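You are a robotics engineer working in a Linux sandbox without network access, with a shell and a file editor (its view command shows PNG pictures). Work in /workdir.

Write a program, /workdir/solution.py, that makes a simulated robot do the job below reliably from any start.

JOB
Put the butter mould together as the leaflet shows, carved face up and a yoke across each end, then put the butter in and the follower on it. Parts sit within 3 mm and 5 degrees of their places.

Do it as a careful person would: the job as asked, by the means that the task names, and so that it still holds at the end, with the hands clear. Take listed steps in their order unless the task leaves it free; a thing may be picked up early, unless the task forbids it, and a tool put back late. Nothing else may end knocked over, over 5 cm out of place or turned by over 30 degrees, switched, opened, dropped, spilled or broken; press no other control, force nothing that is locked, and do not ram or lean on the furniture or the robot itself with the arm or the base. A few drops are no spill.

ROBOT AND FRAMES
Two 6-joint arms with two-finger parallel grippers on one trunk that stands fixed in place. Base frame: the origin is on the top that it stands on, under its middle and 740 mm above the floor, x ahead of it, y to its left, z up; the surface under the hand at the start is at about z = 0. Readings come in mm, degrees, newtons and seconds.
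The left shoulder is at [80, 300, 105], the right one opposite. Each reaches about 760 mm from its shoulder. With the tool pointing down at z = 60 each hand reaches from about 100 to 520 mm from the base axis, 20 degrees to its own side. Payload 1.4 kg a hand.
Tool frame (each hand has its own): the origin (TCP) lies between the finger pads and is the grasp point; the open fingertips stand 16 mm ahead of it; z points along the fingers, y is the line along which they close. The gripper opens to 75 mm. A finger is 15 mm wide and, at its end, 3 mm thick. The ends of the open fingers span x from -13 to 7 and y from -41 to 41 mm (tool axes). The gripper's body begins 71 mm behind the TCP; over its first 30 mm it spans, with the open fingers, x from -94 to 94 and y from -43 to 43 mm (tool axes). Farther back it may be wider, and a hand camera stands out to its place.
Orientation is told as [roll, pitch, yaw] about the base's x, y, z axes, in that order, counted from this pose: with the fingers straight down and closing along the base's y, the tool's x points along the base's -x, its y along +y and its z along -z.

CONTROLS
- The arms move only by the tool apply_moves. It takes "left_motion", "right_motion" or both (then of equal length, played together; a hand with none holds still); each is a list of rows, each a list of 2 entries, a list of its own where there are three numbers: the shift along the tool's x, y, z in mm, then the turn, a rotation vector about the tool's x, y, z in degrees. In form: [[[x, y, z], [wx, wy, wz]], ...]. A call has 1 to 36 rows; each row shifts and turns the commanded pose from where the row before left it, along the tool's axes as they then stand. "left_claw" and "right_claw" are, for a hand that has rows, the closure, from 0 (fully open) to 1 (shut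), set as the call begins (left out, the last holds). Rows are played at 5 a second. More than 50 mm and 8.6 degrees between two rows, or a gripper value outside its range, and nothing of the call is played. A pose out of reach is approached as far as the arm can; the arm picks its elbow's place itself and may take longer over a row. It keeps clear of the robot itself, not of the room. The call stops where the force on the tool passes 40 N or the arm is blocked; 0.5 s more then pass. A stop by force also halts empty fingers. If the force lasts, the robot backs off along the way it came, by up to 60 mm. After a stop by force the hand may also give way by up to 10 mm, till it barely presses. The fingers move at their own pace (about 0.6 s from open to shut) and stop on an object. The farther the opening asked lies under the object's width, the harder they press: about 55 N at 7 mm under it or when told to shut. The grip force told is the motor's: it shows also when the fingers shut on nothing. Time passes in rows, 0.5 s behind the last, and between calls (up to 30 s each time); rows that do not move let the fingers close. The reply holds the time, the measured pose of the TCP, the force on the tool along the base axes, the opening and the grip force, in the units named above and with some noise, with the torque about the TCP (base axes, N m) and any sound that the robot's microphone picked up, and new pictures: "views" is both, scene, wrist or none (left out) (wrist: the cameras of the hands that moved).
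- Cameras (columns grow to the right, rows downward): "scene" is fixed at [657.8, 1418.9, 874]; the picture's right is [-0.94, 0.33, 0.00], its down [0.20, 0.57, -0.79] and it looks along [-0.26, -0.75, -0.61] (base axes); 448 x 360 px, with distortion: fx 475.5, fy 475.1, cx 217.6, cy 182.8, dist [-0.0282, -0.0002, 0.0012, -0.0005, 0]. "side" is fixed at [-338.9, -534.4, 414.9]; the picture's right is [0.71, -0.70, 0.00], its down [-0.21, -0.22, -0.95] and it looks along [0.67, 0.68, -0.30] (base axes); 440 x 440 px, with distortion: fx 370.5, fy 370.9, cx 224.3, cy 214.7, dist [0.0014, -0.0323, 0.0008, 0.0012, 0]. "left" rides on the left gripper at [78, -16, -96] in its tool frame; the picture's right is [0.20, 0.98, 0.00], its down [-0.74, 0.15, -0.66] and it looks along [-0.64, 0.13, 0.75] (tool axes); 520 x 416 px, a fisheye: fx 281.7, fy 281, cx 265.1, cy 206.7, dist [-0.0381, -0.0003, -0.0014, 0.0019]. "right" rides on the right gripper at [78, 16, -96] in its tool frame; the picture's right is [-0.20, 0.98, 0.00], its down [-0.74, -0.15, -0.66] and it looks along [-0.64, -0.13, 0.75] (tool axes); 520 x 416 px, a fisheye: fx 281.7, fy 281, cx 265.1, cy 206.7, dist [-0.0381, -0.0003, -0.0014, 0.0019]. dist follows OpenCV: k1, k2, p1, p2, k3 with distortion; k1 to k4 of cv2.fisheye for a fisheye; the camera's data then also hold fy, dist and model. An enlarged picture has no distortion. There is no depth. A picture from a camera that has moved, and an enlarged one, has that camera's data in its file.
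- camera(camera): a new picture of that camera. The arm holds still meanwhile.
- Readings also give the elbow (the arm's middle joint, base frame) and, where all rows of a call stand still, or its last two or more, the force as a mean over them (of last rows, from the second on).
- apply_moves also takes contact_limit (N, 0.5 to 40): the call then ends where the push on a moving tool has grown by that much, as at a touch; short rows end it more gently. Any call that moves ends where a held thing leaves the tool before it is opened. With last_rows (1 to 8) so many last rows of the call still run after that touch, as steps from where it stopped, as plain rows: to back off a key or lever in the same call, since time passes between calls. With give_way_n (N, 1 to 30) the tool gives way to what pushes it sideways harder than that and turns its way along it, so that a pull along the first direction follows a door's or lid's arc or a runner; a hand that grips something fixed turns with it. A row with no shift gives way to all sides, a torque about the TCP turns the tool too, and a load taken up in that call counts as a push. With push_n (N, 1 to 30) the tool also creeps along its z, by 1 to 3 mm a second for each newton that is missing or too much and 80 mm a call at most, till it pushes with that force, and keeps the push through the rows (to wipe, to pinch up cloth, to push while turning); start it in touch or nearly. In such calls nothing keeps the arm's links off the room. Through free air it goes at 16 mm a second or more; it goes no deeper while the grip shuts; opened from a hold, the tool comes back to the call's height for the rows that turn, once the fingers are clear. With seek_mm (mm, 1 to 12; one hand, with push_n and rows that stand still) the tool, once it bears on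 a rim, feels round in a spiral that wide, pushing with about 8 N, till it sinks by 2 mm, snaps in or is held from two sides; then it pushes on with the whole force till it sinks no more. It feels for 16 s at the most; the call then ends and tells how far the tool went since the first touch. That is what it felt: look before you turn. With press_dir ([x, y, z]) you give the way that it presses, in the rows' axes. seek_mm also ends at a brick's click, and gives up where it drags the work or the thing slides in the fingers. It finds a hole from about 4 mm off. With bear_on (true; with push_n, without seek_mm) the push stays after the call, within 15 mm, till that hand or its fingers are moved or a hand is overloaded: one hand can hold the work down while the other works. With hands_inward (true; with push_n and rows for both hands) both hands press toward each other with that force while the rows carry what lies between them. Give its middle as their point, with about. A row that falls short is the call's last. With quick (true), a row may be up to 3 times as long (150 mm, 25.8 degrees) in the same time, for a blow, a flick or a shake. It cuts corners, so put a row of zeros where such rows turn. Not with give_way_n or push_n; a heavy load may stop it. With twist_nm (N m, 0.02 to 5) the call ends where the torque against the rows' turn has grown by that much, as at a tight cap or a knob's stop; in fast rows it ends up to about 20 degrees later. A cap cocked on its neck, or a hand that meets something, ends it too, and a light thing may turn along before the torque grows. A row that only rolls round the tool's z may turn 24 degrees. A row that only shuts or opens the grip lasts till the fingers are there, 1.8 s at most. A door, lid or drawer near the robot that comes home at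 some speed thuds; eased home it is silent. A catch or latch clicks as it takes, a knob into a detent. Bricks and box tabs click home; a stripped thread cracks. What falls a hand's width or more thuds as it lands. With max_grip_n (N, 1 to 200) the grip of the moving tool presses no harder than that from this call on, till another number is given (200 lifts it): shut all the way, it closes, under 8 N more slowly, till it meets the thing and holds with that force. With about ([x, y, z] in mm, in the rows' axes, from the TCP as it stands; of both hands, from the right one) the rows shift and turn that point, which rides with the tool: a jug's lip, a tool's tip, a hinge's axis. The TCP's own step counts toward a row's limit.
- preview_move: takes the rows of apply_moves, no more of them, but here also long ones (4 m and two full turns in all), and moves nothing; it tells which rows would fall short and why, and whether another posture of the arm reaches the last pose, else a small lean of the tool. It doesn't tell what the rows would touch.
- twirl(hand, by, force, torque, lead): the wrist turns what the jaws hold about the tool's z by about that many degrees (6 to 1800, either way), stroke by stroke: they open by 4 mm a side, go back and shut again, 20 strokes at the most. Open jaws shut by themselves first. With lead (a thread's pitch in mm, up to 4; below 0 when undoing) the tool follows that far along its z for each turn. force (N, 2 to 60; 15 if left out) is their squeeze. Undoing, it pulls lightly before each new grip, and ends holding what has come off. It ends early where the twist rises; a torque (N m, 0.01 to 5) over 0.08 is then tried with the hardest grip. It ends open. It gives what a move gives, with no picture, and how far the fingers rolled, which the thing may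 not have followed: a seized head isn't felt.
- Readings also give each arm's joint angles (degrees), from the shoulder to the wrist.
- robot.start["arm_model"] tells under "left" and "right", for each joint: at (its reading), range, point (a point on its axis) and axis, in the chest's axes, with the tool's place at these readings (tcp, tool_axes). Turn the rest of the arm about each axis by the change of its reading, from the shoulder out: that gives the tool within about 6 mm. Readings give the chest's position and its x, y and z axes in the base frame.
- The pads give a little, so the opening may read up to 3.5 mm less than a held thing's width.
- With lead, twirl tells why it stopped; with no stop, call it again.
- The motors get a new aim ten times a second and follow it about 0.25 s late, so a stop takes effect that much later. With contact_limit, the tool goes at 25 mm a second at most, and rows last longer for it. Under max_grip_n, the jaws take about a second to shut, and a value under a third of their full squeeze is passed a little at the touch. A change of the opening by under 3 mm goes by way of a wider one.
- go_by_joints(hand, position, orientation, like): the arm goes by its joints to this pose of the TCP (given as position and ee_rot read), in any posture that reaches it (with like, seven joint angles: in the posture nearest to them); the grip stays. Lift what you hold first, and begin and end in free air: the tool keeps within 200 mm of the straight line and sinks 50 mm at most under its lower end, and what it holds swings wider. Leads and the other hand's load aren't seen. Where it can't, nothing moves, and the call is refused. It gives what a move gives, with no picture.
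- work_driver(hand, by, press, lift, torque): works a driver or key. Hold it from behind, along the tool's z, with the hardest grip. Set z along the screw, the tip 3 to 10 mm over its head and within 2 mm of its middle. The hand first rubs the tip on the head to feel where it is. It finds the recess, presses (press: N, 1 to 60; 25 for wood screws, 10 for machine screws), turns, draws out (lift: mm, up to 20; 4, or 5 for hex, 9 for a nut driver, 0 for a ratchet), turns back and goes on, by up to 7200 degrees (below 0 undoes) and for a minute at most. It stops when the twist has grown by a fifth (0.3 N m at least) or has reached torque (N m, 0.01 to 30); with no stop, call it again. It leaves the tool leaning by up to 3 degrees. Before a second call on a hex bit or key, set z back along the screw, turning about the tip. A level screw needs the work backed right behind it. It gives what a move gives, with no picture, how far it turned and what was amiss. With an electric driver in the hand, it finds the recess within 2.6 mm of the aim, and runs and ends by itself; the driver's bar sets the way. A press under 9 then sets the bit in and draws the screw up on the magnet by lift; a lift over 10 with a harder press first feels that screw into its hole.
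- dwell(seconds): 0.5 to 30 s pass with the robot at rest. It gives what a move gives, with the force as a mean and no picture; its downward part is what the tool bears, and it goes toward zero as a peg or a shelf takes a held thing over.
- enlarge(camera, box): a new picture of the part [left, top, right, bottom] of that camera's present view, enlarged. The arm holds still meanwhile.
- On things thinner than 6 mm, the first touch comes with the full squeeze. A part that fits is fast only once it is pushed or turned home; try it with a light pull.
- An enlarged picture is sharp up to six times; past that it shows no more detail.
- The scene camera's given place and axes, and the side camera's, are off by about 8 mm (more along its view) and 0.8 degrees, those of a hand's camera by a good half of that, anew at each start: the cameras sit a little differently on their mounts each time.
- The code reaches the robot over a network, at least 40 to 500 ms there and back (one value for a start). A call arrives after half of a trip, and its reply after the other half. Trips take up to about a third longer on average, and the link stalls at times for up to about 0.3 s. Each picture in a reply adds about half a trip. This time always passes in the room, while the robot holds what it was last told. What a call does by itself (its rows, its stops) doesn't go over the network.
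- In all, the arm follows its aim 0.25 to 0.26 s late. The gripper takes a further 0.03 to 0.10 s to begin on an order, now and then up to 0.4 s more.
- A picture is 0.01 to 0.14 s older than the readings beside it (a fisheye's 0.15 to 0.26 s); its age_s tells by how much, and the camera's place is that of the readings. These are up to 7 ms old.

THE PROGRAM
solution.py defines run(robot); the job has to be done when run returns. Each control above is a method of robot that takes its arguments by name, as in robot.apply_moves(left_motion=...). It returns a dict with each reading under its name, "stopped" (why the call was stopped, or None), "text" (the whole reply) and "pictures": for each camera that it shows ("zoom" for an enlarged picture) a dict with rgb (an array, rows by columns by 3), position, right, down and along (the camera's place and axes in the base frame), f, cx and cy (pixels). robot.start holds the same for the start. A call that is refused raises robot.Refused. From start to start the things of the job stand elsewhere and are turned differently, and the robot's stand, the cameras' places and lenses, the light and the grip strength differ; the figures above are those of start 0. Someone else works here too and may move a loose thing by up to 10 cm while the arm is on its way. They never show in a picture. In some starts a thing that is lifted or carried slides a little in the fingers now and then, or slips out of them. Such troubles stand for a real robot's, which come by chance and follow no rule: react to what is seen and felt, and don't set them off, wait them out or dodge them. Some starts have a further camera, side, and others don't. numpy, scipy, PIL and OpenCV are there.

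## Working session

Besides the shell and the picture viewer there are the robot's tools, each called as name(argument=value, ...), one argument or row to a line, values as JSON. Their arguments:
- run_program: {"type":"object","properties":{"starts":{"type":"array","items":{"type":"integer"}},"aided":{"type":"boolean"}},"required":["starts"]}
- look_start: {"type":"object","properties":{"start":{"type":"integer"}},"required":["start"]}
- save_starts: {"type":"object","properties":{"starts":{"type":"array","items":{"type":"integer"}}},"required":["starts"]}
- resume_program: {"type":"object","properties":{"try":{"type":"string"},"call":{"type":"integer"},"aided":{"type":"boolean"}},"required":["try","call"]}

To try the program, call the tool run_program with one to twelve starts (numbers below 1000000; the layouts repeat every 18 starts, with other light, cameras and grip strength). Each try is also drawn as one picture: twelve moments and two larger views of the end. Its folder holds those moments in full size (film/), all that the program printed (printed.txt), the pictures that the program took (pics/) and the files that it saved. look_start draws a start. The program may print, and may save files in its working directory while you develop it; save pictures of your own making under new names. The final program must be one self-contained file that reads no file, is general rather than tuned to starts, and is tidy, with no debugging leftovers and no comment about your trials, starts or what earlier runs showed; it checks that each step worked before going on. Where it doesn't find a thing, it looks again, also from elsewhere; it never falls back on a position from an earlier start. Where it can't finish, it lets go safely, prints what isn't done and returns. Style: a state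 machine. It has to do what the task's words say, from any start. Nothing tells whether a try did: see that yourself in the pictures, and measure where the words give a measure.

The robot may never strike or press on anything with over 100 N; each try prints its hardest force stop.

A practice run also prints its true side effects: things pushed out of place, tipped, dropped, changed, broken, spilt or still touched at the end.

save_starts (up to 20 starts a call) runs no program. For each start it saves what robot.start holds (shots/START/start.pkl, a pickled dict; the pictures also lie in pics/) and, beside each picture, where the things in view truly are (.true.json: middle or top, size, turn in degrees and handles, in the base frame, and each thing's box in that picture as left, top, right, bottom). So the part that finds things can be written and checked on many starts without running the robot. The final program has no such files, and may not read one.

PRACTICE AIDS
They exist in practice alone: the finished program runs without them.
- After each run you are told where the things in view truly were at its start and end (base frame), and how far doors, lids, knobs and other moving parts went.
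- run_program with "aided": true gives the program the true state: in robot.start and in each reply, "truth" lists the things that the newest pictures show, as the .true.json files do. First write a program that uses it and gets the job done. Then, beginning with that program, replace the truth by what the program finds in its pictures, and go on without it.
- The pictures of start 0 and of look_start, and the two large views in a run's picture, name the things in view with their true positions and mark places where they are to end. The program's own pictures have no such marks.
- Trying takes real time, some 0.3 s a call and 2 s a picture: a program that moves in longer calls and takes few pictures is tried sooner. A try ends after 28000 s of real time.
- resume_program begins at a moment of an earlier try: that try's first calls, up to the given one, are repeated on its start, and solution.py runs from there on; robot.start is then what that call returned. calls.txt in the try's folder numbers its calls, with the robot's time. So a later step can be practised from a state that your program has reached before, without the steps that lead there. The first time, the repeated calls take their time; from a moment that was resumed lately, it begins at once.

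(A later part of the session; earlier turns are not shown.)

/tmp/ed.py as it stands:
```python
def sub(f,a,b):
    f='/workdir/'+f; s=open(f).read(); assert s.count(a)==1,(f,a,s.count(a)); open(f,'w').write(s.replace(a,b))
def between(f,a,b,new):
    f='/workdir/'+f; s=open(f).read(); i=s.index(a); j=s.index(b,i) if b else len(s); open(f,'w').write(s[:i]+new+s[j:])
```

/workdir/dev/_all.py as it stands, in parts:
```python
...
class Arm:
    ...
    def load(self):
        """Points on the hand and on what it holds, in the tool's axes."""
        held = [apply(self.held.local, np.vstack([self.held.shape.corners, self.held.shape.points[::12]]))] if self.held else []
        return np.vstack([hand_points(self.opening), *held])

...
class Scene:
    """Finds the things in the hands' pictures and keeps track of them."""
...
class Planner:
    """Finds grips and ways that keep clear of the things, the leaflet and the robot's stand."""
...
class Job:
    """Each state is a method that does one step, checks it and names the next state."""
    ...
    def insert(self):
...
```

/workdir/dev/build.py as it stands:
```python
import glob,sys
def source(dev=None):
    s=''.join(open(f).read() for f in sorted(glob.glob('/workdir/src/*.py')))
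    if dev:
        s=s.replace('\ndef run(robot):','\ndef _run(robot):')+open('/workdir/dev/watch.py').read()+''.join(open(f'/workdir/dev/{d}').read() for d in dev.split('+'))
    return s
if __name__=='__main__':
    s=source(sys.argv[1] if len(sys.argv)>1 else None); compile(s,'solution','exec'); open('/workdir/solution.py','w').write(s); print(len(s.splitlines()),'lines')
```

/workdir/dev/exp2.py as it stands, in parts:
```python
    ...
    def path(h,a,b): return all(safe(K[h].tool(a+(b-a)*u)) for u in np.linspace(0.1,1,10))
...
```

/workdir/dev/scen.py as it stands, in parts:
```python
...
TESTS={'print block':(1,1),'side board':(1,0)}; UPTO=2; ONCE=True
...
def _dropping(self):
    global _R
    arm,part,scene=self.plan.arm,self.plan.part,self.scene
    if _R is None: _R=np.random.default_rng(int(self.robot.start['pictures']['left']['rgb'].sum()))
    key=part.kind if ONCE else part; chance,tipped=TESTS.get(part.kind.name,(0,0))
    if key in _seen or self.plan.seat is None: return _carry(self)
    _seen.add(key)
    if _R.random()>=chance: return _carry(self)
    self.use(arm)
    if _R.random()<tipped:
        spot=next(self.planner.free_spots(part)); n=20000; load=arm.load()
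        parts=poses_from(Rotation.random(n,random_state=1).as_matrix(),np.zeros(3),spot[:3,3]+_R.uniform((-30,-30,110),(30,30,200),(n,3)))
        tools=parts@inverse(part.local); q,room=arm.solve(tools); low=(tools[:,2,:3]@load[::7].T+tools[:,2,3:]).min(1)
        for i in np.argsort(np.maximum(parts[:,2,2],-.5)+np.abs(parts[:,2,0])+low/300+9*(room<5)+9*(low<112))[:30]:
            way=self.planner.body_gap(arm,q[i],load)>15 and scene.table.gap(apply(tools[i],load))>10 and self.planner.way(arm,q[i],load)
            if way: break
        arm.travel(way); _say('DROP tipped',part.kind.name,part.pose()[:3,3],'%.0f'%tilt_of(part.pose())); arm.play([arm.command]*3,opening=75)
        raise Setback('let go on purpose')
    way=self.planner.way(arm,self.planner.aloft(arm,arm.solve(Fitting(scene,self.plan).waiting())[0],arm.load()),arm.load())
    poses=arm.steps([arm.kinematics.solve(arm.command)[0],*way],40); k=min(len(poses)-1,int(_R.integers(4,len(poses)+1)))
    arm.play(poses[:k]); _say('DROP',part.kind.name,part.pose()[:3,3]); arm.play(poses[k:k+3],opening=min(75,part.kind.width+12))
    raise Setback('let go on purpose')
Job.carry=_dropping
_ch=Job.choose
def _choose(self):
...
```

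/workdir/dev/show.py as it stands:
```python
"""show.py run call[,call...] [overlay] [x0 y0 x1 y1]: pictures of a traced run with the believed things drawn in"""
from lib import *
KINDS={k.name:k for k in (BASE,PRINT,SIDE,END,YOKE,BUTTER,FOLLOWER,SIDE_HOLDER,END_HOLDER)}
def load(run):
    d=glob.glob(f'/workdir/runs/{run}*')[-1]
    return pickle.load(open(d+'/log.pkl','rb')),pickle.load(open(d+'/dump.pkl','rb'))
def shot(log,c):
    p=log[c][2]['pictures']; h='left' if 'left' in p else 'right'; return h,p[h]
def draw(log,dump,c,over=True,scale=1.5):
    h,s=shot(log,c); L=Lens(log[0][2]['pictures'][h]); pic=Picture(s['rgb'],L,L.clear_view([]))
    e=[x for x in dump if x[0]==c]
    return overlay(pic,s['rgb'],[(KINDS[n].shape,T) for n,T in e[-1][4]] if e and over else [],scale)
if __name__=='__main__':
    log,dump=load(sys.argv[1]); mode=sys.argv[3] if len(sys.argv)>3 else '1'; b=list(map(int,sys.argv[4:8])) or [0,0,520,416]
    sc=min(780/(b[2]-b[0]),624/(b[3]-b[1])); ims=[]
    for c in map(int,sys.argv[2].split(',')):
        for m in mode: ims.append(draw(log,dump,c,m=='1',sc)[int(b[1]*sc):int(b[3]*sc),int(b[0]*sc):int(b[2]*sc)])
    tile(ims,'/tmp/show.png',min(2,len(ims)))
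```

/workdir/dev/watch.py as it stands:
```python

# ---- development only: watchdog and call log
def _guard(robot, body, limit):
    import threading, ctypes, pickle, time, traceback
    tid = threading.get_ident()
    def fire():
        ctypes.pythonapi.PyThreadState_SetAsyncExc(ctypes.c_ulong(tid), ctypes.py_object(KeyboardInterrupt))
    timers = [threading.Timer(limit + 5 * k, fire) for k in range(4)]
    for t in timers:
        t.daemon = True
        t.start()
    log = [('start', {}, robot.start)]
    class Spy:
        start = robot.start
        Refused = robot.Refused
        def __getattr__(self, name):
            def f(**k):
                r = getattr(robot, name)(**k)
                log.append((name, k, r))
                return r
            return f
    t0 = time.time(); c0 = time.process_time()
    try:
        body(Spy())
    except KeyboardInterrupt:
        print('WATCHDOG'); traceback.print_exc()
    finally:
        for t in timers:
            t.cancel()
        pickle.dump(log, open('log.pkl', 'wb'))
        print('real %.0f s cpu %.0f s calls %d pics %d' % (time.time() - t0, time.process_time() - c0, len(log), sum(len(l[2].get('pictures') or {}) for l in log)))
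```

run_program(
  starts=[210,211,212,213],
  aided=true,
)

```text
start 210: the program ran to its end; ended at 499 s after 43 calls; force stops 0; side effects: mould print is still touched; picture: runs/014_start210/film.png
truly, at the start (base frame, mm): mould base middle [392.0, 58.0, 11.0], turned -4.0 degrees; carved print block middle [274.0, 210.0, 10.0], turned -106.0 degrees; side board middle [467.0, 291.0, 42.0], turned -63.0 degrees; end board middle [209.0, -152.0, 44.0], turned -82.0 degrees; dark yoke middle [412.0, -206.0, 16.0], turned -11.0 degrees; side board middle [410.0, 262.0, 42.0], turned 117.0 degrees; end board middle [200.0, -92.0, 44.0], turned -82.0 degrees; dark yoke middle [453.0, -86.0, 16.0], turned -162.0 degrees; block of cold butter middle [349.0, -211.0, 18.0], turned -97.0 degrees; follower with a knob middle [200.0, 371.0, 21.0], turned -7.0 degrees; side board holder middle [439.0, 276.0, 11.0], turned -63.0 degrees; marble slab middle [315.0, -345.0, 5.0], turned -90.0 degrees; end board holder middle [204.0, -122.0, 11.0], turned -82.0 degrees; leaflet middle [670.0, 29.0, 133.0], turned -87.0 degrees; chives jar middle [733.0, -535.0, 55.0], turned -102.0 degrees
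truly, at the end (base frame, mm): mould base middle [392.0, 58.0, 11.0], turned -4.0 degrees; carved print block middle [239.0, 550.0, 271.0], turned 57.0 degrees; side board middle [467.0, 291.0, 42.0], turned -63.0 degrees; end board middle [209.0, -152.0, 44.0], turned -82.0 degrees; dark yoke middle [412.0, -206.0, 16.0], turned -11.0 degrees; side board middle [410.0, 262.0, 42.0], turned 117.0 degrees; end board middle [200.0, -92.0, 44.0], turned -82.0 degrees; dark yoke middle [453.0, -86.0, 16.0], turned -162.0 degrees; block of cold butter middle [349.0, -211.0, 18.0], turned -97.0 degrees; follower with a knob middle [200.0, 371.0, 21.0], turned -7.0 degrees; marble slab middle [315.0, -345.0, 5.0], turned -90.0 degrees; side board holder middle [439.0, 276.0, 11.0], turned -63.0 degrees
carry: let go on purpose
Not in place: side board, side board, end board, end board, print block, follower, butter, yoke, yoke
real 1067 s cpu 352 s calls 44 pics 38

start 211: the program ran to its end; ended at 214 s after 83 calls; force stops 0; side effects: none; picture: runs/014_start211/film.png
truly, at the start (base frame, mm): mould base middle [267.0, 140.0, 11.0], turned -163.0 degrees; carved print block middle [70.0, 527.0, 10.0], turned 78.0 degrees; side board middle [473.0, 413.0, 42.0], turned -112.0 degrees; end board middle [246.0, -76.0, 44.0], turned -82.0 degrees; dark yoke middle [499.0, -113.0, 16.0], turned -59.0 degrees; side board middle [414.0, 437.0, 42.0], turned 68.0 degrees; end board middle [238.0, -16.0, 44.0], turned -82.0 degrees; dark yoke middle [489.0, 61.0, 16.0], turned -147.0 degrees; block of cold butter middle [452.0, -219.0, 18.0], turned -70.0 degrees; follower with a knob middle [168.0, 410.0, 21.0], turned -80.0 degrees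; marble slab middle [315.0, -195.0, 5.0], turned -90.0 degrees; side board holder middle [444.0, 425.0, 11.0], turned -112.0 degrees; leaflet middle [671.0, 168.0, 133.0], turned -87.0 degrees; end board holder middle [242.0, -46.0, 11.0], turned -82.0 degrees; chives jar middle [733.0, -385.0, 55.0], turned -102.0 degrees
truly, at the end (base frame, mm): mould base middle [266.0, 140.0, 11.0], turned -163.0 degrees; carved print block middle [266.0, 139.0, 25.0], turned -163.0 degrees; side board middle [473.0, 413.0, 42.0], turned -112.0 degrees; end board middle [246.0, -76.0, 44.0], turned -82.0 degrees; dark yoke middle [499.0, -113.0, 16.0], turned -59.0 degrees; side board middle [257.0, 169.0, 45.0], turned 17.0 degrees; end board middle [238.0, -16.0, 44.0], turned -82.0 degrees; dark yoke middle [489.0, 61.0, 16.0], turned -147.0 degrees; block of cold butter middle [452.0, -219.0, 18.0], turned -70.0 degrees; follower with a knob middle [168.0, 410.0, 21.0], turned -80.0 degrees; side board holder middle [444.0, 425.0, 11.0], turned -112.0 degrees
carry: let go on purpose
carry: let go on purpose
Not in place: side board, end board, end board, follower, butter, yoke, yoke
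real 328 s cpu 47 s calls 84 pics 29

start 212: the program ran to its end; ended at 480 s after 47 calls; force stops 0; side effects: mould print is still touched; picture: runs/014_start212/film.png
truly, at the start (base frame, mm): mould base middle [302.0, 39.0, 11.0], turned -89.0 degrees; carved print block middle [216.0, 217.0, 10.0], turned 28.0 degrees; side board middle [384.0, 266.0, 42.0], turned -98.0 degrees; end board middle [300.0, -193.0, 44.0], turned -75.0 degrees; dark yoke middle [395.0, -26.0, 16.0], turned 3.0 degrees; side board middle [321.0, 275.0, 42.0], turned 82.0 degrees; end board middle [284.0, -135.0, 44.0], turned -75.0 degrees; dark yoke middle [453.0, -139.0, 16.0], turned 160.0 degrees; block of cold butter middle [367.0, -374.0, 25.0], turned -96.0 degrees; follower with a knob middle [233.0, 426.0, 21.0], turned -161.0 degrees; side board holder middle [353.0, 271.0, 11.0], turned -98.0 degrees; marble slab middle [304.0, -315.0, 5.0], turned -124.0 degrees; end board holder middle [292.0, -164.0, 11.0], turned -75.0 degrees; leaflet middle [676.0, -24.0, 133.0], turned -81.0 degrees; chives jar middle [733.0, -485.0, 55.0], turned -102.0 degrees
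truly, at the end (base frame, mm): mould base middle [302.0, 39.0, 11.0], turned -89.0 degrees; carved print block middle [233.0, 566.0, 286.0], turned 55.0 degrees; side board middle [384.0, 266.0, 42.0], turned -98.0 degrees; end board middle [300.0, -193.0, 44.0], turned -75.0 degrees; dark yoke middle [395.0, -26.0, 16.0], turned 3.0 degrees; side board middle [321.0, 275.0, 42.0], turned 82.0 degrees; end board middle [284.0, -135.0, 44.0], turned -75.0 degrees; dark yoke middle [453.0, -139.0, 16.0], turned 160.0 degrees; block of cold butter middle [367.0, -374.0, 25.0], turned -96.0 degrees; follower with a knob middle [233.0, 426.0, 21.0], turned -161.0 degrees; marble slab middle [304.0, -315.0, 5.0], turned -124.0 degrees; side board holder middle [353.0, 271.0, 11.0], turned -98.0 degrees
carry: let go on purpose
Not in place: side board, side board, end board, end board, print block, follower, butter, yoke, yoke
real 991 s cpu 318 s calls 48 pics 39

start 213: the program ran to its end; ended at 527 s after 53 calls; force stops 0; side effects: mould print is still touched; picture: runs/014_start213/film.png
truly, at the start (base frame, mm): mould base middle [342.0, -37.0, 11.0], turned -92.0 degrees; carved print block middle [474.0, 70.0, 10.0], turned -97.0 degrees; side board middle [403.0, 240.0, 42.0], turned -87.0 degrees; end board middle [257.0, -261.0, 44.0], turned -107.0 degrees; dark yoke middle [427.0, -229.0, 16.0], turned 67.0 degrees; side board middle [339.0, 237.0, 42.0], turned 93.0 degrees; end board middle [275.0, -203.0, 44.0], turned -107.0 degrees; dark yoke middle [219.0, -77.0, 16.0], turned 7.0 degrees; block of cold butter middle [175.0, -388.0, 24.0], turned 126.0 degrees; follower with a knob middle [141.0, 85.0, 21.0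], turned 89.0 degrees; side board holder middle [371.0, 238.0, 11.0], turned -87.0 degrees; end board holder middle [266.0, -232.0, 11.0], turned -107.0 degrees; marble slab middle [258.0, -433.0, 5.0], turned -109.0 degrees; leaflet middle [673.0, 8.0, 133.0], turned -92.0 degrees; chives jar middle [733.0, -585.0, 55.0], turned -102.0 degrees
truly, at the end (base frame, mm): mould base middle [342.0, -37.0, 11.0], turned -92.0 degrees; carved print block middle [237.0, 543.0, 273.0], turned 52.0 degrees; side board middle [403.0, 240.0, 42.0], turned -87.0 degrees; end board middle [257.0, -261.0, 44.0], turned -107.0 degrees; dark yoke middle [427.0, -229.0, 16.0], turned 67.0 degrees; side board middle [339.0, 237.0, 42.0], turned 93.0 degrees; end board middle [275.0, -203.0, 44.0], turned -107.0 degrees; dark yoke middle [219.0, -77.0, 16.0], turned 7.0 degrees; block of cold butter middle [175.0, -388.0, 24.0], turned 126.0 degrees; follower with a knob middle [141.0, 85.0, 21.0], turned 89.0 degrees; marble slab middle [258.0, -433.0, 5.0], turned -109.0 degrees; end board holder middle [266.0, -232.0, 11.0], turned -107.0 degrees; side board holder middle [371.0, 238.0, 11.0], turned -87.0 degrees
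carry: let go on purpose
Not in place: side board, side board, end board, end board, print block, follower, butter, yoke, yoke
real 1070 s cpu 339 s calls 54 pics 44
```

```bash
cd /workdir; grep -v "track \|glide want" runs/014_start211/trace.txt | sed -n '/DROP side/,$p' | cut -c1-190 | head -50; cat > /tmp/e9.py <<'E'
import sys; sys.path.insert(0,'/tmp')
from ed import *
sub('dev/scen.py',"np.maximum(parts[:,2,2],-.5)+np.abs(parts[:,2,0])+low/300","np.maximum(parts[:,2,2],-.6)+2*np.abs(tools[:,2,1])+9*(tools[:,2,2]>-.1)+low/300")
sub('dev/scen.py',"_ch=Job.choose","""_gr=Planner.grips
def _grips(kind):
    G,C=_gr(kind)
    if kind not in _seen and TESTS.get(kind.name,(0,0))[1]==1: C=C+12*(np.abs(G[:,2,2])>.8)
    return G,C
Planner.grips=staticmethod(_grips)
_ff2=Scene.find_fallen
def _few(self,part):
    if len(self.snapshots)>6: raise KeyboardInterrupt
    return _ff2(self,part)
Scene.find_fallen=_few
_ch=Job.choose""")
E
python3 /tmp/e9.py; python3 dev/build.py trace.py+scen.py
```

```text
[48 135s] DROP side board [292.9 175.8 130.8]
[49 136s] == RECOVER side board
[50 138s]    grip (44.4,) w 44.6 N 0.1
[51 139s] == SEARCH 
[52 144s] == SEARCH 
[53 147s] == SEARCH 
[54 151s]   FALLEN side board True 3 [305.9 196.5  56.1] up [-0. -0.  1.]
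[54 151s] == SEARCH 
[54 151s] == CHOOSE 
[54 151s] keep failed PicklingError("Can't pickle <class '<run_path>.Job'>: import of module '<run_path>' failed")
[54 151s] sits side board [53.3 13.4 10.6 -0.1 -0.   4.1] False
[54 151s] plan side board left x 0 lean 0 seat 1 cost 0.0 [305.9 196.4  22.6]
[54 151s] == CALIBRATE side board
[54 151s] == APPROACH side board
[55 167s] == GRIP side board
[57 173s]    settle err [-0.1 -0.3 -0.2] [-0.   0.1 -0.1] w 38.0
[58 174s]    glide err [-1.8  1.  -0.8] [0.1 0.4 0. ] w 38.0
[59 176s]    grip (0, 200) w 11.6 N 50.9
[60 177s]    glide err [ 1.3 -0.8  0.1] [-0.  -0.2 -0. ] w 11.6
[60 177s] == CARRY side board
[61 179s] == INSERT side board
[63 186s]    settle want [-3.  -3.5 19. ] got [-3.3 -2.7 18.3] [ 9.9  1.6 -0. ] F [ 0.2 -0.5 -0.8]
[78 203s] == RELEASE side board
[80 207s]    grip (26,) w 26.4 N 0.1
[81 208s]    glide err [ 0.9 -0.4  1.5] [-0.1 -0.3  0. ] w 26.4
[81 208s] == INSPECT side board
[82 210s] sits side board [-0.1 -0.1 -0.2 -0.1  0.  -0. ] True
[82 210s] == SEARCH 
[82 210s] == FINISH side board
2266 lines
```

run_program(
  starts=[210,212,213,214],
  aided=true,
)

```text
start 210: the program ran to its end; ended at 326 s after 118 calls; force stops 0; side effects: none; picture: runs/015_start210/film.png
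truly, at the start (base frame, mm): mould base middle [392.0, 58.0, 11.0], turned -4.0 degrees; carved print block middle [274.0, 210.0, 10.0], turned -106.0 degrees; side board middle [467.0, 291.0, 42.0], turned -63.0 degrees; end board middle [209.0, -152.0, 44.0], turned -82.0 degrees; dark yoke middle [412.0, -206.0, 16.0], turned -11.0 degrees; side board middle [410.0, 262.0, 42.0], turned 117.0 degrees; end board middle [200.0, -92.0, 44.0], turned -82.0 degrees; dark yoke middle [453.0, -86.0, 16.0], turned -162.0 degrees; block of cold butter middle [349.0, -211.0, 18.0], turned -97.0 degrees; follower with a knob middle [200.0, 371.0, 21.0], turned -7.0 degrees; side board holder middle [439.0, 276.0, 11.0], turned -63.0 degrees; marble slab middle [315.0, -345.0, 5.0], turned -90.0 degrees; end board holder middle [204.0, -122.0, 11.0], turned -82.0 degrees; leaflet middle [670.0, 29.0, 133.0], turned -87.0 degrees; chives jar middle [733.0, -535.0, 55.0], turned -102.0 degrees
truly, at the end (base frame, mm): mould base middle [391.0, 57.0, 11.0], turned -4.0 degrees; carved print block middle [391.0, 57.0, 25.0], turned 176.0 degrees; side board middle [471.0, 294.0, 42.0], turned -63.0 degrees; end board middle [209.0, -152.0, 44.0], turned -82.0 degrees; dark yoke middle [412.0, -206.0, 16.0], turned -11.0 degrees; side board middle [393.0, 88.0, 45.0], turned -4.0 degrees; end board middle [200.0, -92.0, 44.0], turned -82.0 degrees; dark yoke middle [453.0, -86.0, 16.0], turned -162.0 degrees; block of cold butter middle [349.0, -211.0, 18.0], turned -97.0 degrees; follower with a knob middle [200.0, 371.0, 21.0], turned -7.0 degrees; marble slab middle [315.0, -345.0, 5.0], turned -90.0 degrees; side board holder middle [439.0, 277.0, 11.0], turned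 -63.0 degrees
carry: let go on purpose
carry: let go on purpose
insert: the side board did not go in
Not in place: side board, end board, end board, follower, butter, yoke, yoke
real 613 s cpu 79 s calls 119 pics 36

start 212: the program ran to its end; ended at 301 s after 99 calls; force stops 0; side effects: none; picture: runs/015_start212/film.png
truly, at the start (base frame, mm): mould base middle [302.0, 39.0, 11.0], turned -89.0 degrees; carved print block middle [216.0, 217.0, 10.0], turned 28.0 degrees; side board middle [384.0, 266.0, 42.0], turned -98.0 degrees; end board middle [300.0, -193.0, 44.0], turned -75.0 degrees; dark yoke middle [395.0, -26.0, 16.0], turned 3.0 degrees; side board middle [321.0, 275.0, 42.0], turned 82.0 degrees; end board middle [284.0, -135.0, 44.0], turned -75.0 degrees; dark yoke middle [453.0, -139.0, 16.0], turned 160.0 degrees; block of cold butter middle [367.0, -374.0, 25.0], turned -96.0 degrees; follower with a knob middle [233.0, 426.0, 21.0], turned -161.0 degrees; side board holder middle [353.0, 271.0, 11.0], turned -98.0 degrees; marble slab middle [304.0, -315.0, 5.0], turned -124.0 degrees; end board holder middle [292.0, -164.0, 11.0], turned -75.0 degrees; leaflet middle [676.0, -24.0, 133.0], turned -81.0 degrees; chives jar middle [733.0, -485.0, 55.0], turned -102.0 degrees
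truly, at the end (base frame, mm): mould base middle [302.0, 40.0, 11.0], turned -89.0 degrees; carved print block middle [302.0, 40.0, 25.0], turned -89.0 degrees; side board middle [271.0, 39.0, 45.0], turned 91.0 degrees; end board middle [300.0, -193.0, 44.0], turned -75.0 degrees; dark yoke middle [395.0, -26.0, 16.0], turned 3.0 degrees; side board middle [321.0, 277.0, 42.0], turned 82.0 degrees; end board middle [284.0, -135.0, 44.0], turned -75.0 degrees; dark yoke middle [453.0, -139.0, 16.0], turned 160.0 degrees; block of cold butter middle [367.0, -374.0, 25.0], turned -96.0 degrees; follower with a knob middle [233.0, 426.0, 21.0], turned -161.0 degrees; marble slab middle [304.0, -315.0, 5.0], turned -124.0 degrees; side board holder middle [353.0, 271.0, 11.0], turned -98.0 degrees
carry: let go on purpose
carry: let go on purpose
Not in place: side board, end board, end board, follower, butter, yoke, yoke
real 555 s cpu 68 s calls 100 pics 34

start 213: the program ran to its end; ended at 264 s after 93 calls; force stops 0; side effects: none; picture: runs/015_start213/film.png
truly, at the start (base frame, mm): mould base middle [342.0, -37.0, 11.0], turned -92.0 degrees; carved print block middle [474.0, 70.0, 10.0], turned -97.0 degrees; side board middle [403.0, 240.0, 42.0], turned -87.0 degrees; end board middle [257.0, -261.0, 44.0], turned -107.0 degrees; dark yoke middle [427.0, -229.0, 16.0], turned 67.0 degrees; side board middle [339.0, 237.0, 42.0], turned 93.0 degrees; end board middle [275.0, -203.0, 44.0], turned -107.0 degrees; dark yoke middle [219.0, -77.0, 16.0], turned 7.0 degrees; block of cold butter middle [175.0, -388.0, 24.0], turned 126.0 degrees; follower with a knob middle [141.0, 85.0, 21.0], turned 89.0 degrees; side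 board holder middle [371.0, 238.0, 11.0], turned -87.0 degrees; end board holder middle [266.0, -232.0, 11.0], turned -107.0 degrees; marble slab middle [258.0, -433.0, 5.0], turned -109.0 degrees; leaflet middle [673.0, 8.0, 133.0], turned -92.0 degrees; chives jar middle [733.0, -585.0, 55.0], turned -102.0 degrees
truly, at the end (base frame, mm): mould base middle [342.0, -38.0, 11.0], turned -91.0 degrees; carved print block middle [342.0, -38.0, 25.0], turned -91.0 degrees; side board middle [403.0, 240.0, 42.0], turned -87.0 degrees; end board middle [257.0, -261.0, 44.0], turned -107.0 degrees; dark yoke middle [427.0, -229.0, 16.0], turned 67.0 degrees; side board middle [311.0, -38.0, 45.0], turned 89.0 degrees; end board middle [275.0, -203.0, 44.0], turned -107.0 degrees; dark yoke middle [219.0, -77.0, 16.0], turned 7.0 degrees; block of cold butter middle [175.0, -388.0, 24.0], turned 126.0 degrees; follower with a knob middle [140.0, 85.0, 21.0], turned 89.0 degrees; marble slab middle [258.0, -433.0, 5.0], turned -109.0 degrees; end board holder middle [266.0, -232.0, 11.0], turned -107.0 degrees; side board holder middle [372.0, 238.0, 11.0], turned -87.0 degrees
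carry: let go on purpose
carry: let go on purpose
Not in place: side board, end board, end board, follower, butter, yoke, yoke
real 496 s cpu 62 s calls 94 pics 33

start 214: the program ran to its end; ended at 591 s after 170 calls; force stops 0; side effects: none; picture: runs/015_start214/film.png
truly, at the start (base frame, mm): mould base middle [315.0, 50.0, 11.0], turned -90.0 degrees; carved print block middle [149.0, 86.0, 10.0], turned -124.0 degrees; side board middle [412.0, 297.0, 42.0], turned -87.0 degrees; end board middle [206.0, -110.0, 44.0], turned -82.0 degrees; dark yoke middle [438.0, -2.0, 16.0], turned -12.0 degrees; side board middle [348.0, 293.0, 42.0], turned 93.0 degrees; end board middle [197.0, -50.0, 44.0], turned -82.0 degrees; dark yoke middle [461.0, 169.0, 16.0], turned 98.0 degrees; block of cold butter middle [396.0, -290.0, 25.0], turned 136.0 degrees; follower with a knob middle [221.0, 459.0, 21.0], turned 35.0 degrees; side board holder middle [380.0, 295.0, 11.0], turned -87.0 degrees; marble slab middle [439.0, -249.0, 5.0], turned -116.0 degrees; end board holder middle [202.0, -80.0, 11.0], turned -82.0 degrees; leaflet middle [673.0, 59.0, 133.0], turned -99.0 degrees; chives jar middle [733.0, -485.0, 55.0], turned -102.0 degrees
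truly, at the end (base frame, mm): mould base middle [316.0, 50.0, 11.0], turned -91.0 degrees; carved print block middle [317.0, 51.0, 25.0], turned -91.0 degrees; side board middle [412.0, 297.0, 42.0], turned -87.0 degrees; end board middle [206.0, -110.0, 44.0], turned -82.0 degrees; dark yoke middle [438.0, -2.0, 16.0], turned -12.0 degrees; side board middle [286.0, 50.0, 50.0], turned 89.0 degrees; end board middle [197.0, -50.0, 44.0], turned -82.0 degrees; dark yoke middle [461.0, 169.0, 16.0], turned 98.0 degrees; block of cold butter middle [396.0, -290.0, 25.0], turned 136.0 degrees; follower with a knob middle [221.0, 459.0, 21.0], turned 35.0 degrees; side board holder middle [380.0, 295.0, 11.0], turned -87.0 degrees
carry: the left arm was stopped: stopped in row 36 (left hand): the held thing left the tool; the commanded pose is now the measured one
carry: let go on purpose
Not in place: side board, end board, end board, follower, butter, yoke, yoke
real 945 s cpu 122 s calls 171 pics 93
```

```bash
cd /workdir; for s in 210 212 213 214; do echo "== $s"; grep "DROP\|FALLEN\|plan \|STOPPED\|meet\|!!\|sits\|RECEIVE\|SET_DOWN\|DRAG" runs/015_start$s/trace.txt | cut -c1-175; done; sed -n '/RIGHTING/,/INSERT/p' runs/015_start212/trace.txt | cut -c1-150 | head -32
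```

```text
== 210
[3 22s] plan print block left x 0 lean 0 seat 0 cost 12.7 [273.7 211.5  -0. ]
[10 43s] DROP tipped print block [217.9 116.2 193. ] 66
[16 61s]   FALLEN print block False 3
[17 74s]   FALLEN print block False 4
[18 88s]   FALLEN print block True 5 [205.6  -8.3   9.5] up [-0. -0.  1.]
[18 88s] sits print block [-179.8  -80.6  -16.     0.     0.    84.8] False
[18 88s] plan print block left x 0 lean 0 seat 0 cost 0.7 [205.6  -8.3   0. ]
[47 154s] sits print block [ 0.1 -0.2 -0.4  0.2 -0.  -0. ] True
[47 154s] plan side board left x 0 lean 7 seat 1 cost 0.1 [410.7 263.6   7.9]
[53 166s] DROP side board [421.1 238.6 116.5]
[59 183s]   FALLEN side board True 3 [468.6 207.4  32.6] up [0.2 0.9 0.3]
[59 183s] sits side board [ 40.6 104.5   9.5  48.1  73.9 114.4] False
[59 183s] plan side board left x 58 lean 90 seat None cost 38.2 [441.3 191.3  21.7] RIGHTING [58.   5.5 33.5] 67 75
[71 237s] meet [416.9  -8.8 164.6] [-20.   0.  52.] lean 28 cost 6.2 [  26.6    0.3  135.   -35.    54.  -103.1] [32.6 12.8 75.  57.3 75.4 -5.3]
[71 237s] == RECEIVE side board
[95 287s] !! Setback the side board did not go in
[117 319s] sits side board [-0.2  0.2 -0.7 -0.1  0.1 -0. ] True
== 212
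[5 31s] plan print block left x 0 lean 7 seat 0 cost 13.2 [215.5 212.1  -0.1]
[11 52s] DROP tipped print block [174.8 108.6 194.2] 83
[17 70s]   FALLEN print block True 3 [225.3 192.    9.5] up [-0.  0.  1.]
[17 70s] sits print block [-156.1  -74.3  -16.1   -0.     0.   -29.8] False
[17 70s] plan print block left x -20 lean 0 seat 0 cost 1.2 [225.3 192.    0. ]
[43 128s] sits print block [-0.1 -0.3 -0.4 -0.  -0.  -0.1] True
[43 128s] plan side board left x 0 lean 0 seat 0 cost 0.0 [384.3 265.9   7.8]
[49 146s] DROP side board [328.5 112.8 130. ]
[55 160s]   FALLEN side board False 3
[56 175s]   FALLEN side board True 4 [390.  139.4  23.5] up [0.2 1.  0. ]
[56 175s] sits side board [-66.8  66.9  11.2  67.4 -65.1 -51.2] False
[56 175s] plan side board left x -30 lean 90 seat None cost 34.6 [398.2 107.   23.3] RIGHTING [-30.   -5.5  33.5] 67 75
[68 234s] meet [183.2  80.9 133.9] [20.  0. 52.] lean 7 cost 5.8 [ 77.1 -30.2 132.8  40.   98.1 -70.7] [46.  14.2 90.8 51.7 43.4 22.7]
[68 234s] == RECEIVE side board
[98 295s] sits side board [-0.2 -0.4 -0.1 -0.2  0.  -0. ] True
== 213
[7 35s] plan print block left x 0 lean 7 seat 0 cost 13.6 [476.5  67.7  -0.1]
[13 58s] DROP tipped print block [246.1 172.4 187. ] 70
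[19 72s]   FALLEN print block False 3
[20 85s]   FALLEN print block True 4 [193.7 123.5   9.5] up [ 0. -0.  1.]
[20 85s] sits print block [157.6 154.3 -16.   -0.   -0.   -3.9] False
[20 85s] plan print block right x 20 lean 7 seat 0 cost 2.6 [193.7 123.5   0. ]
[50 156s] sits print block [-0.1  0.2 -0.7  0.1  0.1  0.1] True
[50 156s] plan side board left x 0 lean 7 seat 0 cost 0.1 [340.3 236.    8. ]
[57 177s] DROP side board [335.6 -15.8 133.8]
[63 193s]   FALLEN side board True 3 [334.3 -22.9  67.4] up [-0. -0.  1.]
[63 193s] sits side board [ 15.9 -23.8  22.   -0.7   0.1  -1.6] False
[63 193s] plan side board right x 0 lean 7 seat 0 cost 0.1 [334.7 -23.   33.9]
[92 258s] sits side board [-0.3 -0.1 -0.3 -0.1  0.1  0. ] True
== 214
[32 142s] plan print block left x 0 lean 7 seat 0 cost 13.2 [149.5  84.1   0.1]
[41 166s]   STOPPED stopped in row 36 (left hand): the held thing left the tool; the commanded pose is now the measured one
[46 180s]   FALLEN print block True 3 [264.3 218.7   9.5] up [-0.  0.  1.]
[69 295s] sits print block [-171.4  -50.6  -16.3    0.1   -0.1  -65.8] False
[69 295s] plan print block left x 0 lean 7 seat 0 cost 1.2 [264.5 219.6  -0. ]
[96 345s] sits print block [ 0.1  0.2 -0.6  0.1  0.  -0. ] True
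[96 345s] plan side board left x 0 lean 0 seat 0 cost 0.0 [347.8 292.1   8.4]
[102 358s] DROP side board [357.7 182.6 123.2]
[108 373s]   FALLEN side board True 3 [322.5 194.2  28.7] up [ 0. -1.  0.]
[131 499s] sits side board [145.8 -71.5  16.5 -89.9  -0.5   0.7] False
[131 499s] plan side board left x -30 lean 90 seat None cost 37.1 [355.9 194.6  28.5] RIGHTING [-30.   -5.5  33.5] 67 75
[139 525s] meet [321.4 131.8 189.6] [36.  0. 52.] lean 14 cost 6.8 [  9.   -0.6  97.1  60.4  30.9 -10.2] [ 71.2  13.9  79.7  51.1  97.7 -92.1]
[139 525s] == RECEIVE side board
[169 584s] sits side board [ 0.3 -0.4  0.1  0.1  0.6  0.2] True
[56 175s] plan side board left x -30 lean 90 seat None cost 34.6 [398.2 107.   23.3] RIGHTING [-30.   -5.5  33.5] 67 75
[56 175s] == CALIBRATE side board
[59 204s] == APPROACH side board
[61 214s] == GRIP side board
[63 220s]    settle err [ 0.4 -1.8  0.5] [-0.2 -0.2 -0. ] w 75.0
[64 222s]    glide err [-0.8  1.8 -2.2] [ 0.4  0.2 -0. ] w 75.0
[65 224s]    grip (0, 200) w 66.6 N 53.1
[66 226s]    glide err [ 0.6 -0.  -1.4] [ 0.1 -0.5 -0.2] w 66.6
[66 226s] == CARRY side board
[66 226s] == OFFER side board
[66 226s] keep failed PicklingError("Can't pickle <class '<run_path>.Job'>: import of module '<run_path>' failed")
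[67 227s]   track side board True s3.1 q0.98 [-0.3  0.   2.1 -0.1  0.3 -0.2]
[68 234s] meet [183.2  80.9 133.9] [20.  0. 52.] lean 7 cost 5.8 [ 77.1 -30.2 132.8  40.   98.1 -70.7] [46.  14.2 90.8 51.7 43.4 22.7]
[68 234s] == RECEIVE side board
[69 240s]   track side board True s0.9 q0.81 [ 0.8  0.6 -2.7  0.3 -1.1  0.5]
[70 243s]    glide err [-0.1  0.2 -1.1] [-0.3 -0.2 -0. ] w 37.9
[70 243s]   track side board True s1.7 q0.77 [ 0.4  0.6 -1.2  0.  -1.   0.3] q0.76 [ 0.6  0.6 -1.5  0.  -1.1  0.3]
[71 247s]    settle err [ 0.9 -0.1 -0.2] [-0.  -0.2  0. ] w 37.9
[72 250s]    glide err [-1.5 -0.5 -2.2] [-0.5  0.3  0.3] w 37.9
[73 251s]    grip (0, 200) w 11.3 N 53.6
[74 252s]    grip (75,) w 75.0 N 0.0
[75 254s]    glide err [-1.4 -1.8  1.2] [-0.8 -0.3 -0. ] w 75.0
[75 254s] == CARRY side board
[77 265s]   track base True s0.3 q0.76 [ 0.2 -0.  -0.2  0.   0.1  0.1] q0.77 [ 0.5 -0.1 -0.3 -0.1  0.1  0.1]
[77 265s]   track side board True s0.9 q0.62 [-0.3 -1.5  0.4  0.5 -0.5 -0.7] q0.65 [-0.1 -1.8 -3.1  1.2 -0.5 -0.5]
[77 265s] == INSERT side board
```

```bash
cd /workdir; grep "found\|False s" runs/015_start214/trace.txt | cut -c1-140 | head -20; sed -n '/^\[14[0-9] .*CARRY side/,$p' runs/015_start214/trace.txt | cut -c1-150; python3 - <<'E'
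import pickle
L=pickle.load(open('runs/015_start214/log.pkl','rb'))
for i in range(148,len(L)):
    if L[i][2].get('pictures'): print(i,[(t['centre'],t.get('tilt'),t.get('foot_top_z')) for t in L[i][2]['truth'] if t['name']=='side board' and t['centre'][1]<200])
E
```

```text
[0 0s]   found side board holder [379.2 294.5  -0. ] 93 tilt 0
[0 0s]   found yoke [461.4 166.7  -0. ] 7 tilt 0
[0 0s]   found follower [ 387.7 -295.8    0.1] 137 tilt 0
[2 12s]   found base [315.7  49.1   0. ] 90 tilt 0
[2 12s]   found print block [148.6  85.7  -0. ] 56 tilt 0
[2 12s]   found yoke [439.1  -2.8  -0. ] -101 tilt 0
[4 22s]   found end board holder [203.7 -84.3  -0. ] 9 tilt 0
[146 547s] == CARRY side board
[148 555s]   track base True s3.0 q0.83 [ 0.3  4.1 -3.3  0.8 -0.1  0.2]
[148 555s]   track side board True s0.3 q0.83 [-0.1 -0.2  0.3  0.2 -0.2  0.2]
[148 555s] == INSERT side board
[149 558s]   track base True s1.4 q0.82 [-0.2 -0.3  0.1  0.5 -0.7  0.2]
[149 558s]   track side board True s1.7 q0.90 [ 1.7 -0.1 -1.7  0.6 -1.   0.3]
[150 562s]    settle want [-3.  -3.5 19. ] got [-5.2 -0.9 18.3] [9.9 1.9 0.2] F [-0.1 -0.2 -2. ]
[151 564s]    glide want [-3.  -3.5  6.5] got [-3.8 -4.   7.3] [10.1  1.4  0.2] F [-2.6  1.8  0.1]
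[152 565s]    glide want [ 2.7 -3.   6.5] got [ 3.9 -2.3  7. ] [9.9 1.6 0. ] F [-2.9  1.7  0.1]
[153 566s]    glide want [ 1.2 -4.1  6.5] got [-0.7 -2.2  7.8] [9.6 2.1 0.3] F [ 0.9 -1.1 -1.3]
[154 567s]    glide want [ 3.3 -5.   6.5] got [ 1.  -1.8  7.8] [9.6 2.  0.2] F [-1.7  1.2 -0.9]
[155 568s]    glide want [ 4.  -6.3  6.5] got [ 2.7 -6.1  7.9] [9.9 0.4 0.1] F [ 2.8 -1.9 -1.5]
[156 569s]    glide want [ 2.5 -4.1  6.5] got [ 1.5 -3.   8.1] [10.   0.3 -0.1] F [ 1.8 -1.6 -2.1]
[157 571s]    glide want [2.5 1.9 6.5] got [ 2.6 -0.8  8.9] [10.5  0.2 -0.4] F [-0.8 -1.8 -0.1]
[158 572s]    glide want [1.3 3.9 6.5] got [2.4 0.  9.4] [10.7  0.1 -0.4] F [ 1.7 -4.1 -2.2]
[159 573s]    glide want [0.2 5.4 6.5] got [2.6 0.9 9.9] [10.9 -0.1 -0.5] F [ 2.7 -2.9 -2.4]
[160 573s]    glide want [-1.1  6.2  6.5] got [ 2.   1.  10.2] [11.  -0.3 -0.5] F [ 3.4 -3.7 -2.2]
[161 576s]    glide want [-1.8  6.8  6.5] got [-0.2  2.3  7.4] [ 1.  -0.2  0.1] F [-2.3  1.1 -1.1]
[162 577s]    glide want [-0.9  7.1  6.5] got [0.8 3.2 6.8] [ 0.9 -0.2 -0.1] F [-2.9  0.3 -0.5]
[163 577s]    glide want [-0.8  6.4  6.5] got [0.3 3.  6.4] [ 0.8 -0.1 -0. ] F [-2.3  1.5 -0.5]
[164 578s]    glide want [-0.8  5.2  4.5] got [-0.1  2.3  6.2] [ 0.6 -0.1  0. ] F [-2.9  0.7  0.8]
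[165 579s]    glide want [-0.4  1.6 -2.5] got [-1.3  2.5  0.8] [-0.4  0.4 -0.1] F [-3.5  1.2  4.5]
[165 579s] == RELEASE side board
[166 580s]    glide want [-1.3  2.5  0.8] got [-2.3  2.2  0.9] [-0.5  0.5 -0.1] F [ 2.1 -2.3 -1.6]
[167 582s]    grip (26,) w 26.2 N 0.0
[168 583s]    glide err [1.2 0.5 3.1] [ 0.3 -0.3 -0.1] w 26.2
[168 583s] == INSPECT side board
[169 584s]   track side board True s1.3 q0.81 [ 2.4 -0.6 -0.8  0.2  1.9  0.1]
[169 584s] sits side board [ 0.3 -0.4  0.1  0.1  0.6  0.2] True
[169 584s] == SEARCH 
[169 584s] == FINISH side board
148 [([297.0, 61.0, 178.0], 15, [122.0, 233.0])]
149 [([292.0, 54.0, 74.0], 9, [39.0, 109.0])]
169 [([286.0, 50.0, 50.0], 4, [11.0, 89.0])]
```

```bash
cd /workdir/dev; timeout 100 python3 show.py 015_start214 169 01
```

```text
(no output)
```

View /tmp/show.png

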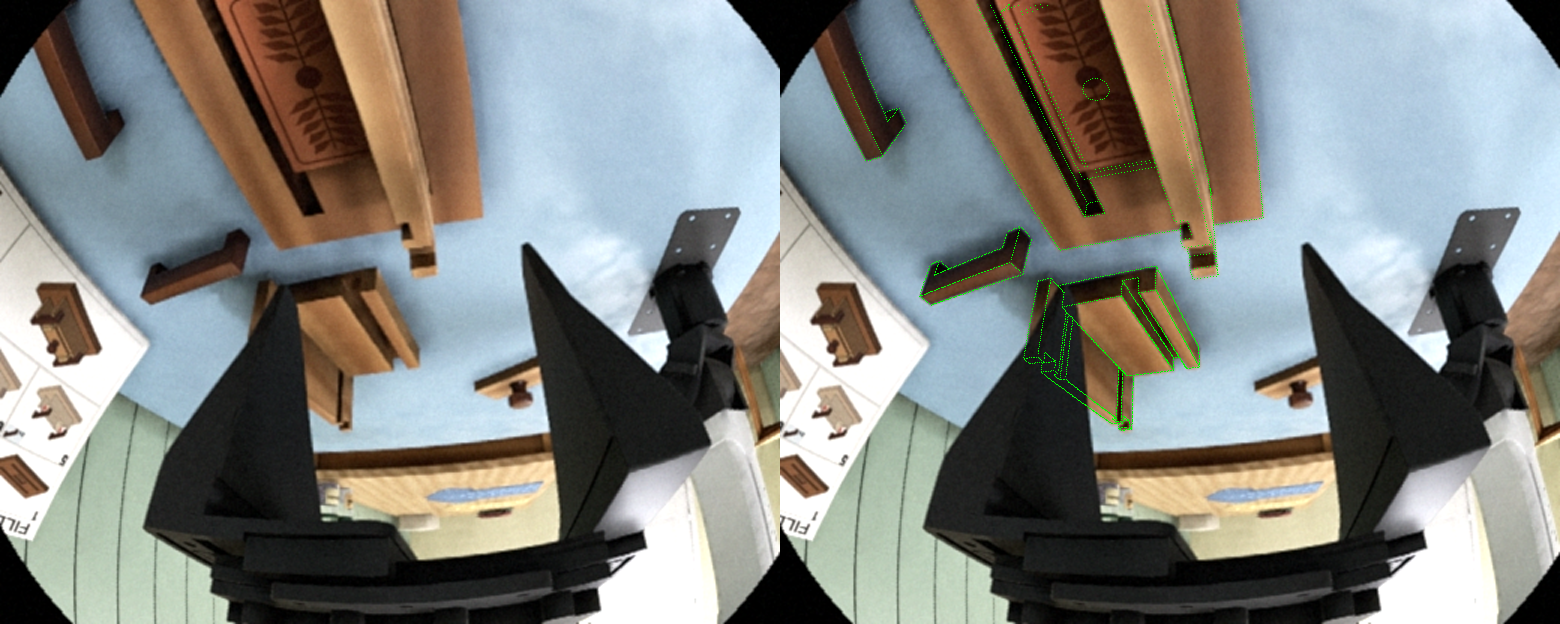

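```bash
cd /workdir; wc -l src/*.py; ls dev runs | head -80
```

```text
   203 src/a_geometry.py
   127 src/b_things.py
    73 src/c_kinematics.py
   235 src/d_vision.py
   190 src/d_vision2.py
    93 src/e_belief.py
   196 src/f_arm.py
   178 src/g_scene.py
   316 src/h_plan.py
    63 src/i_search.py
   425 src/j_job.py
  2099 total
dev:
_all.py
anch.py
anch2.py
anch3.py
anch4.py
armfit.py
bench.pkl
bench.py
bfound.pkl
build.py
c_kin.py
cams.py
det.py
drops.py
dropshow.py
edges.py
exp1.py
exp2.py
exp3.py
exp4.py
fallen.py
feas.py
feas2.py
fing.py
fing2.py
fit1.pkl
fit1.py
fit2.py
found.pkl
ins.py
kin0.py
lag.py
layouts.py
lib.py
m1.png
m2.png
mkbench.py
mkposes.py
mock0.py
mock1.py
mock2.py
mont.py
poses.py
replay.py
right1.py
right2.py
scen.py
scenes0.png
scenes1.png
sets.py
show.py
survey1.py
t1.py
t2.py
t3.py
topview.py
trace.py
v0.py
watch.py

runs:
002_start2
003_start12
004_start2
005_start2
005_start20
006_start10
006_start2
006_start6
006_start8
007_start0
007_start1
007_start11
007_start13
007_start14
007_start16
007_start3
007_start4
007_start5
```

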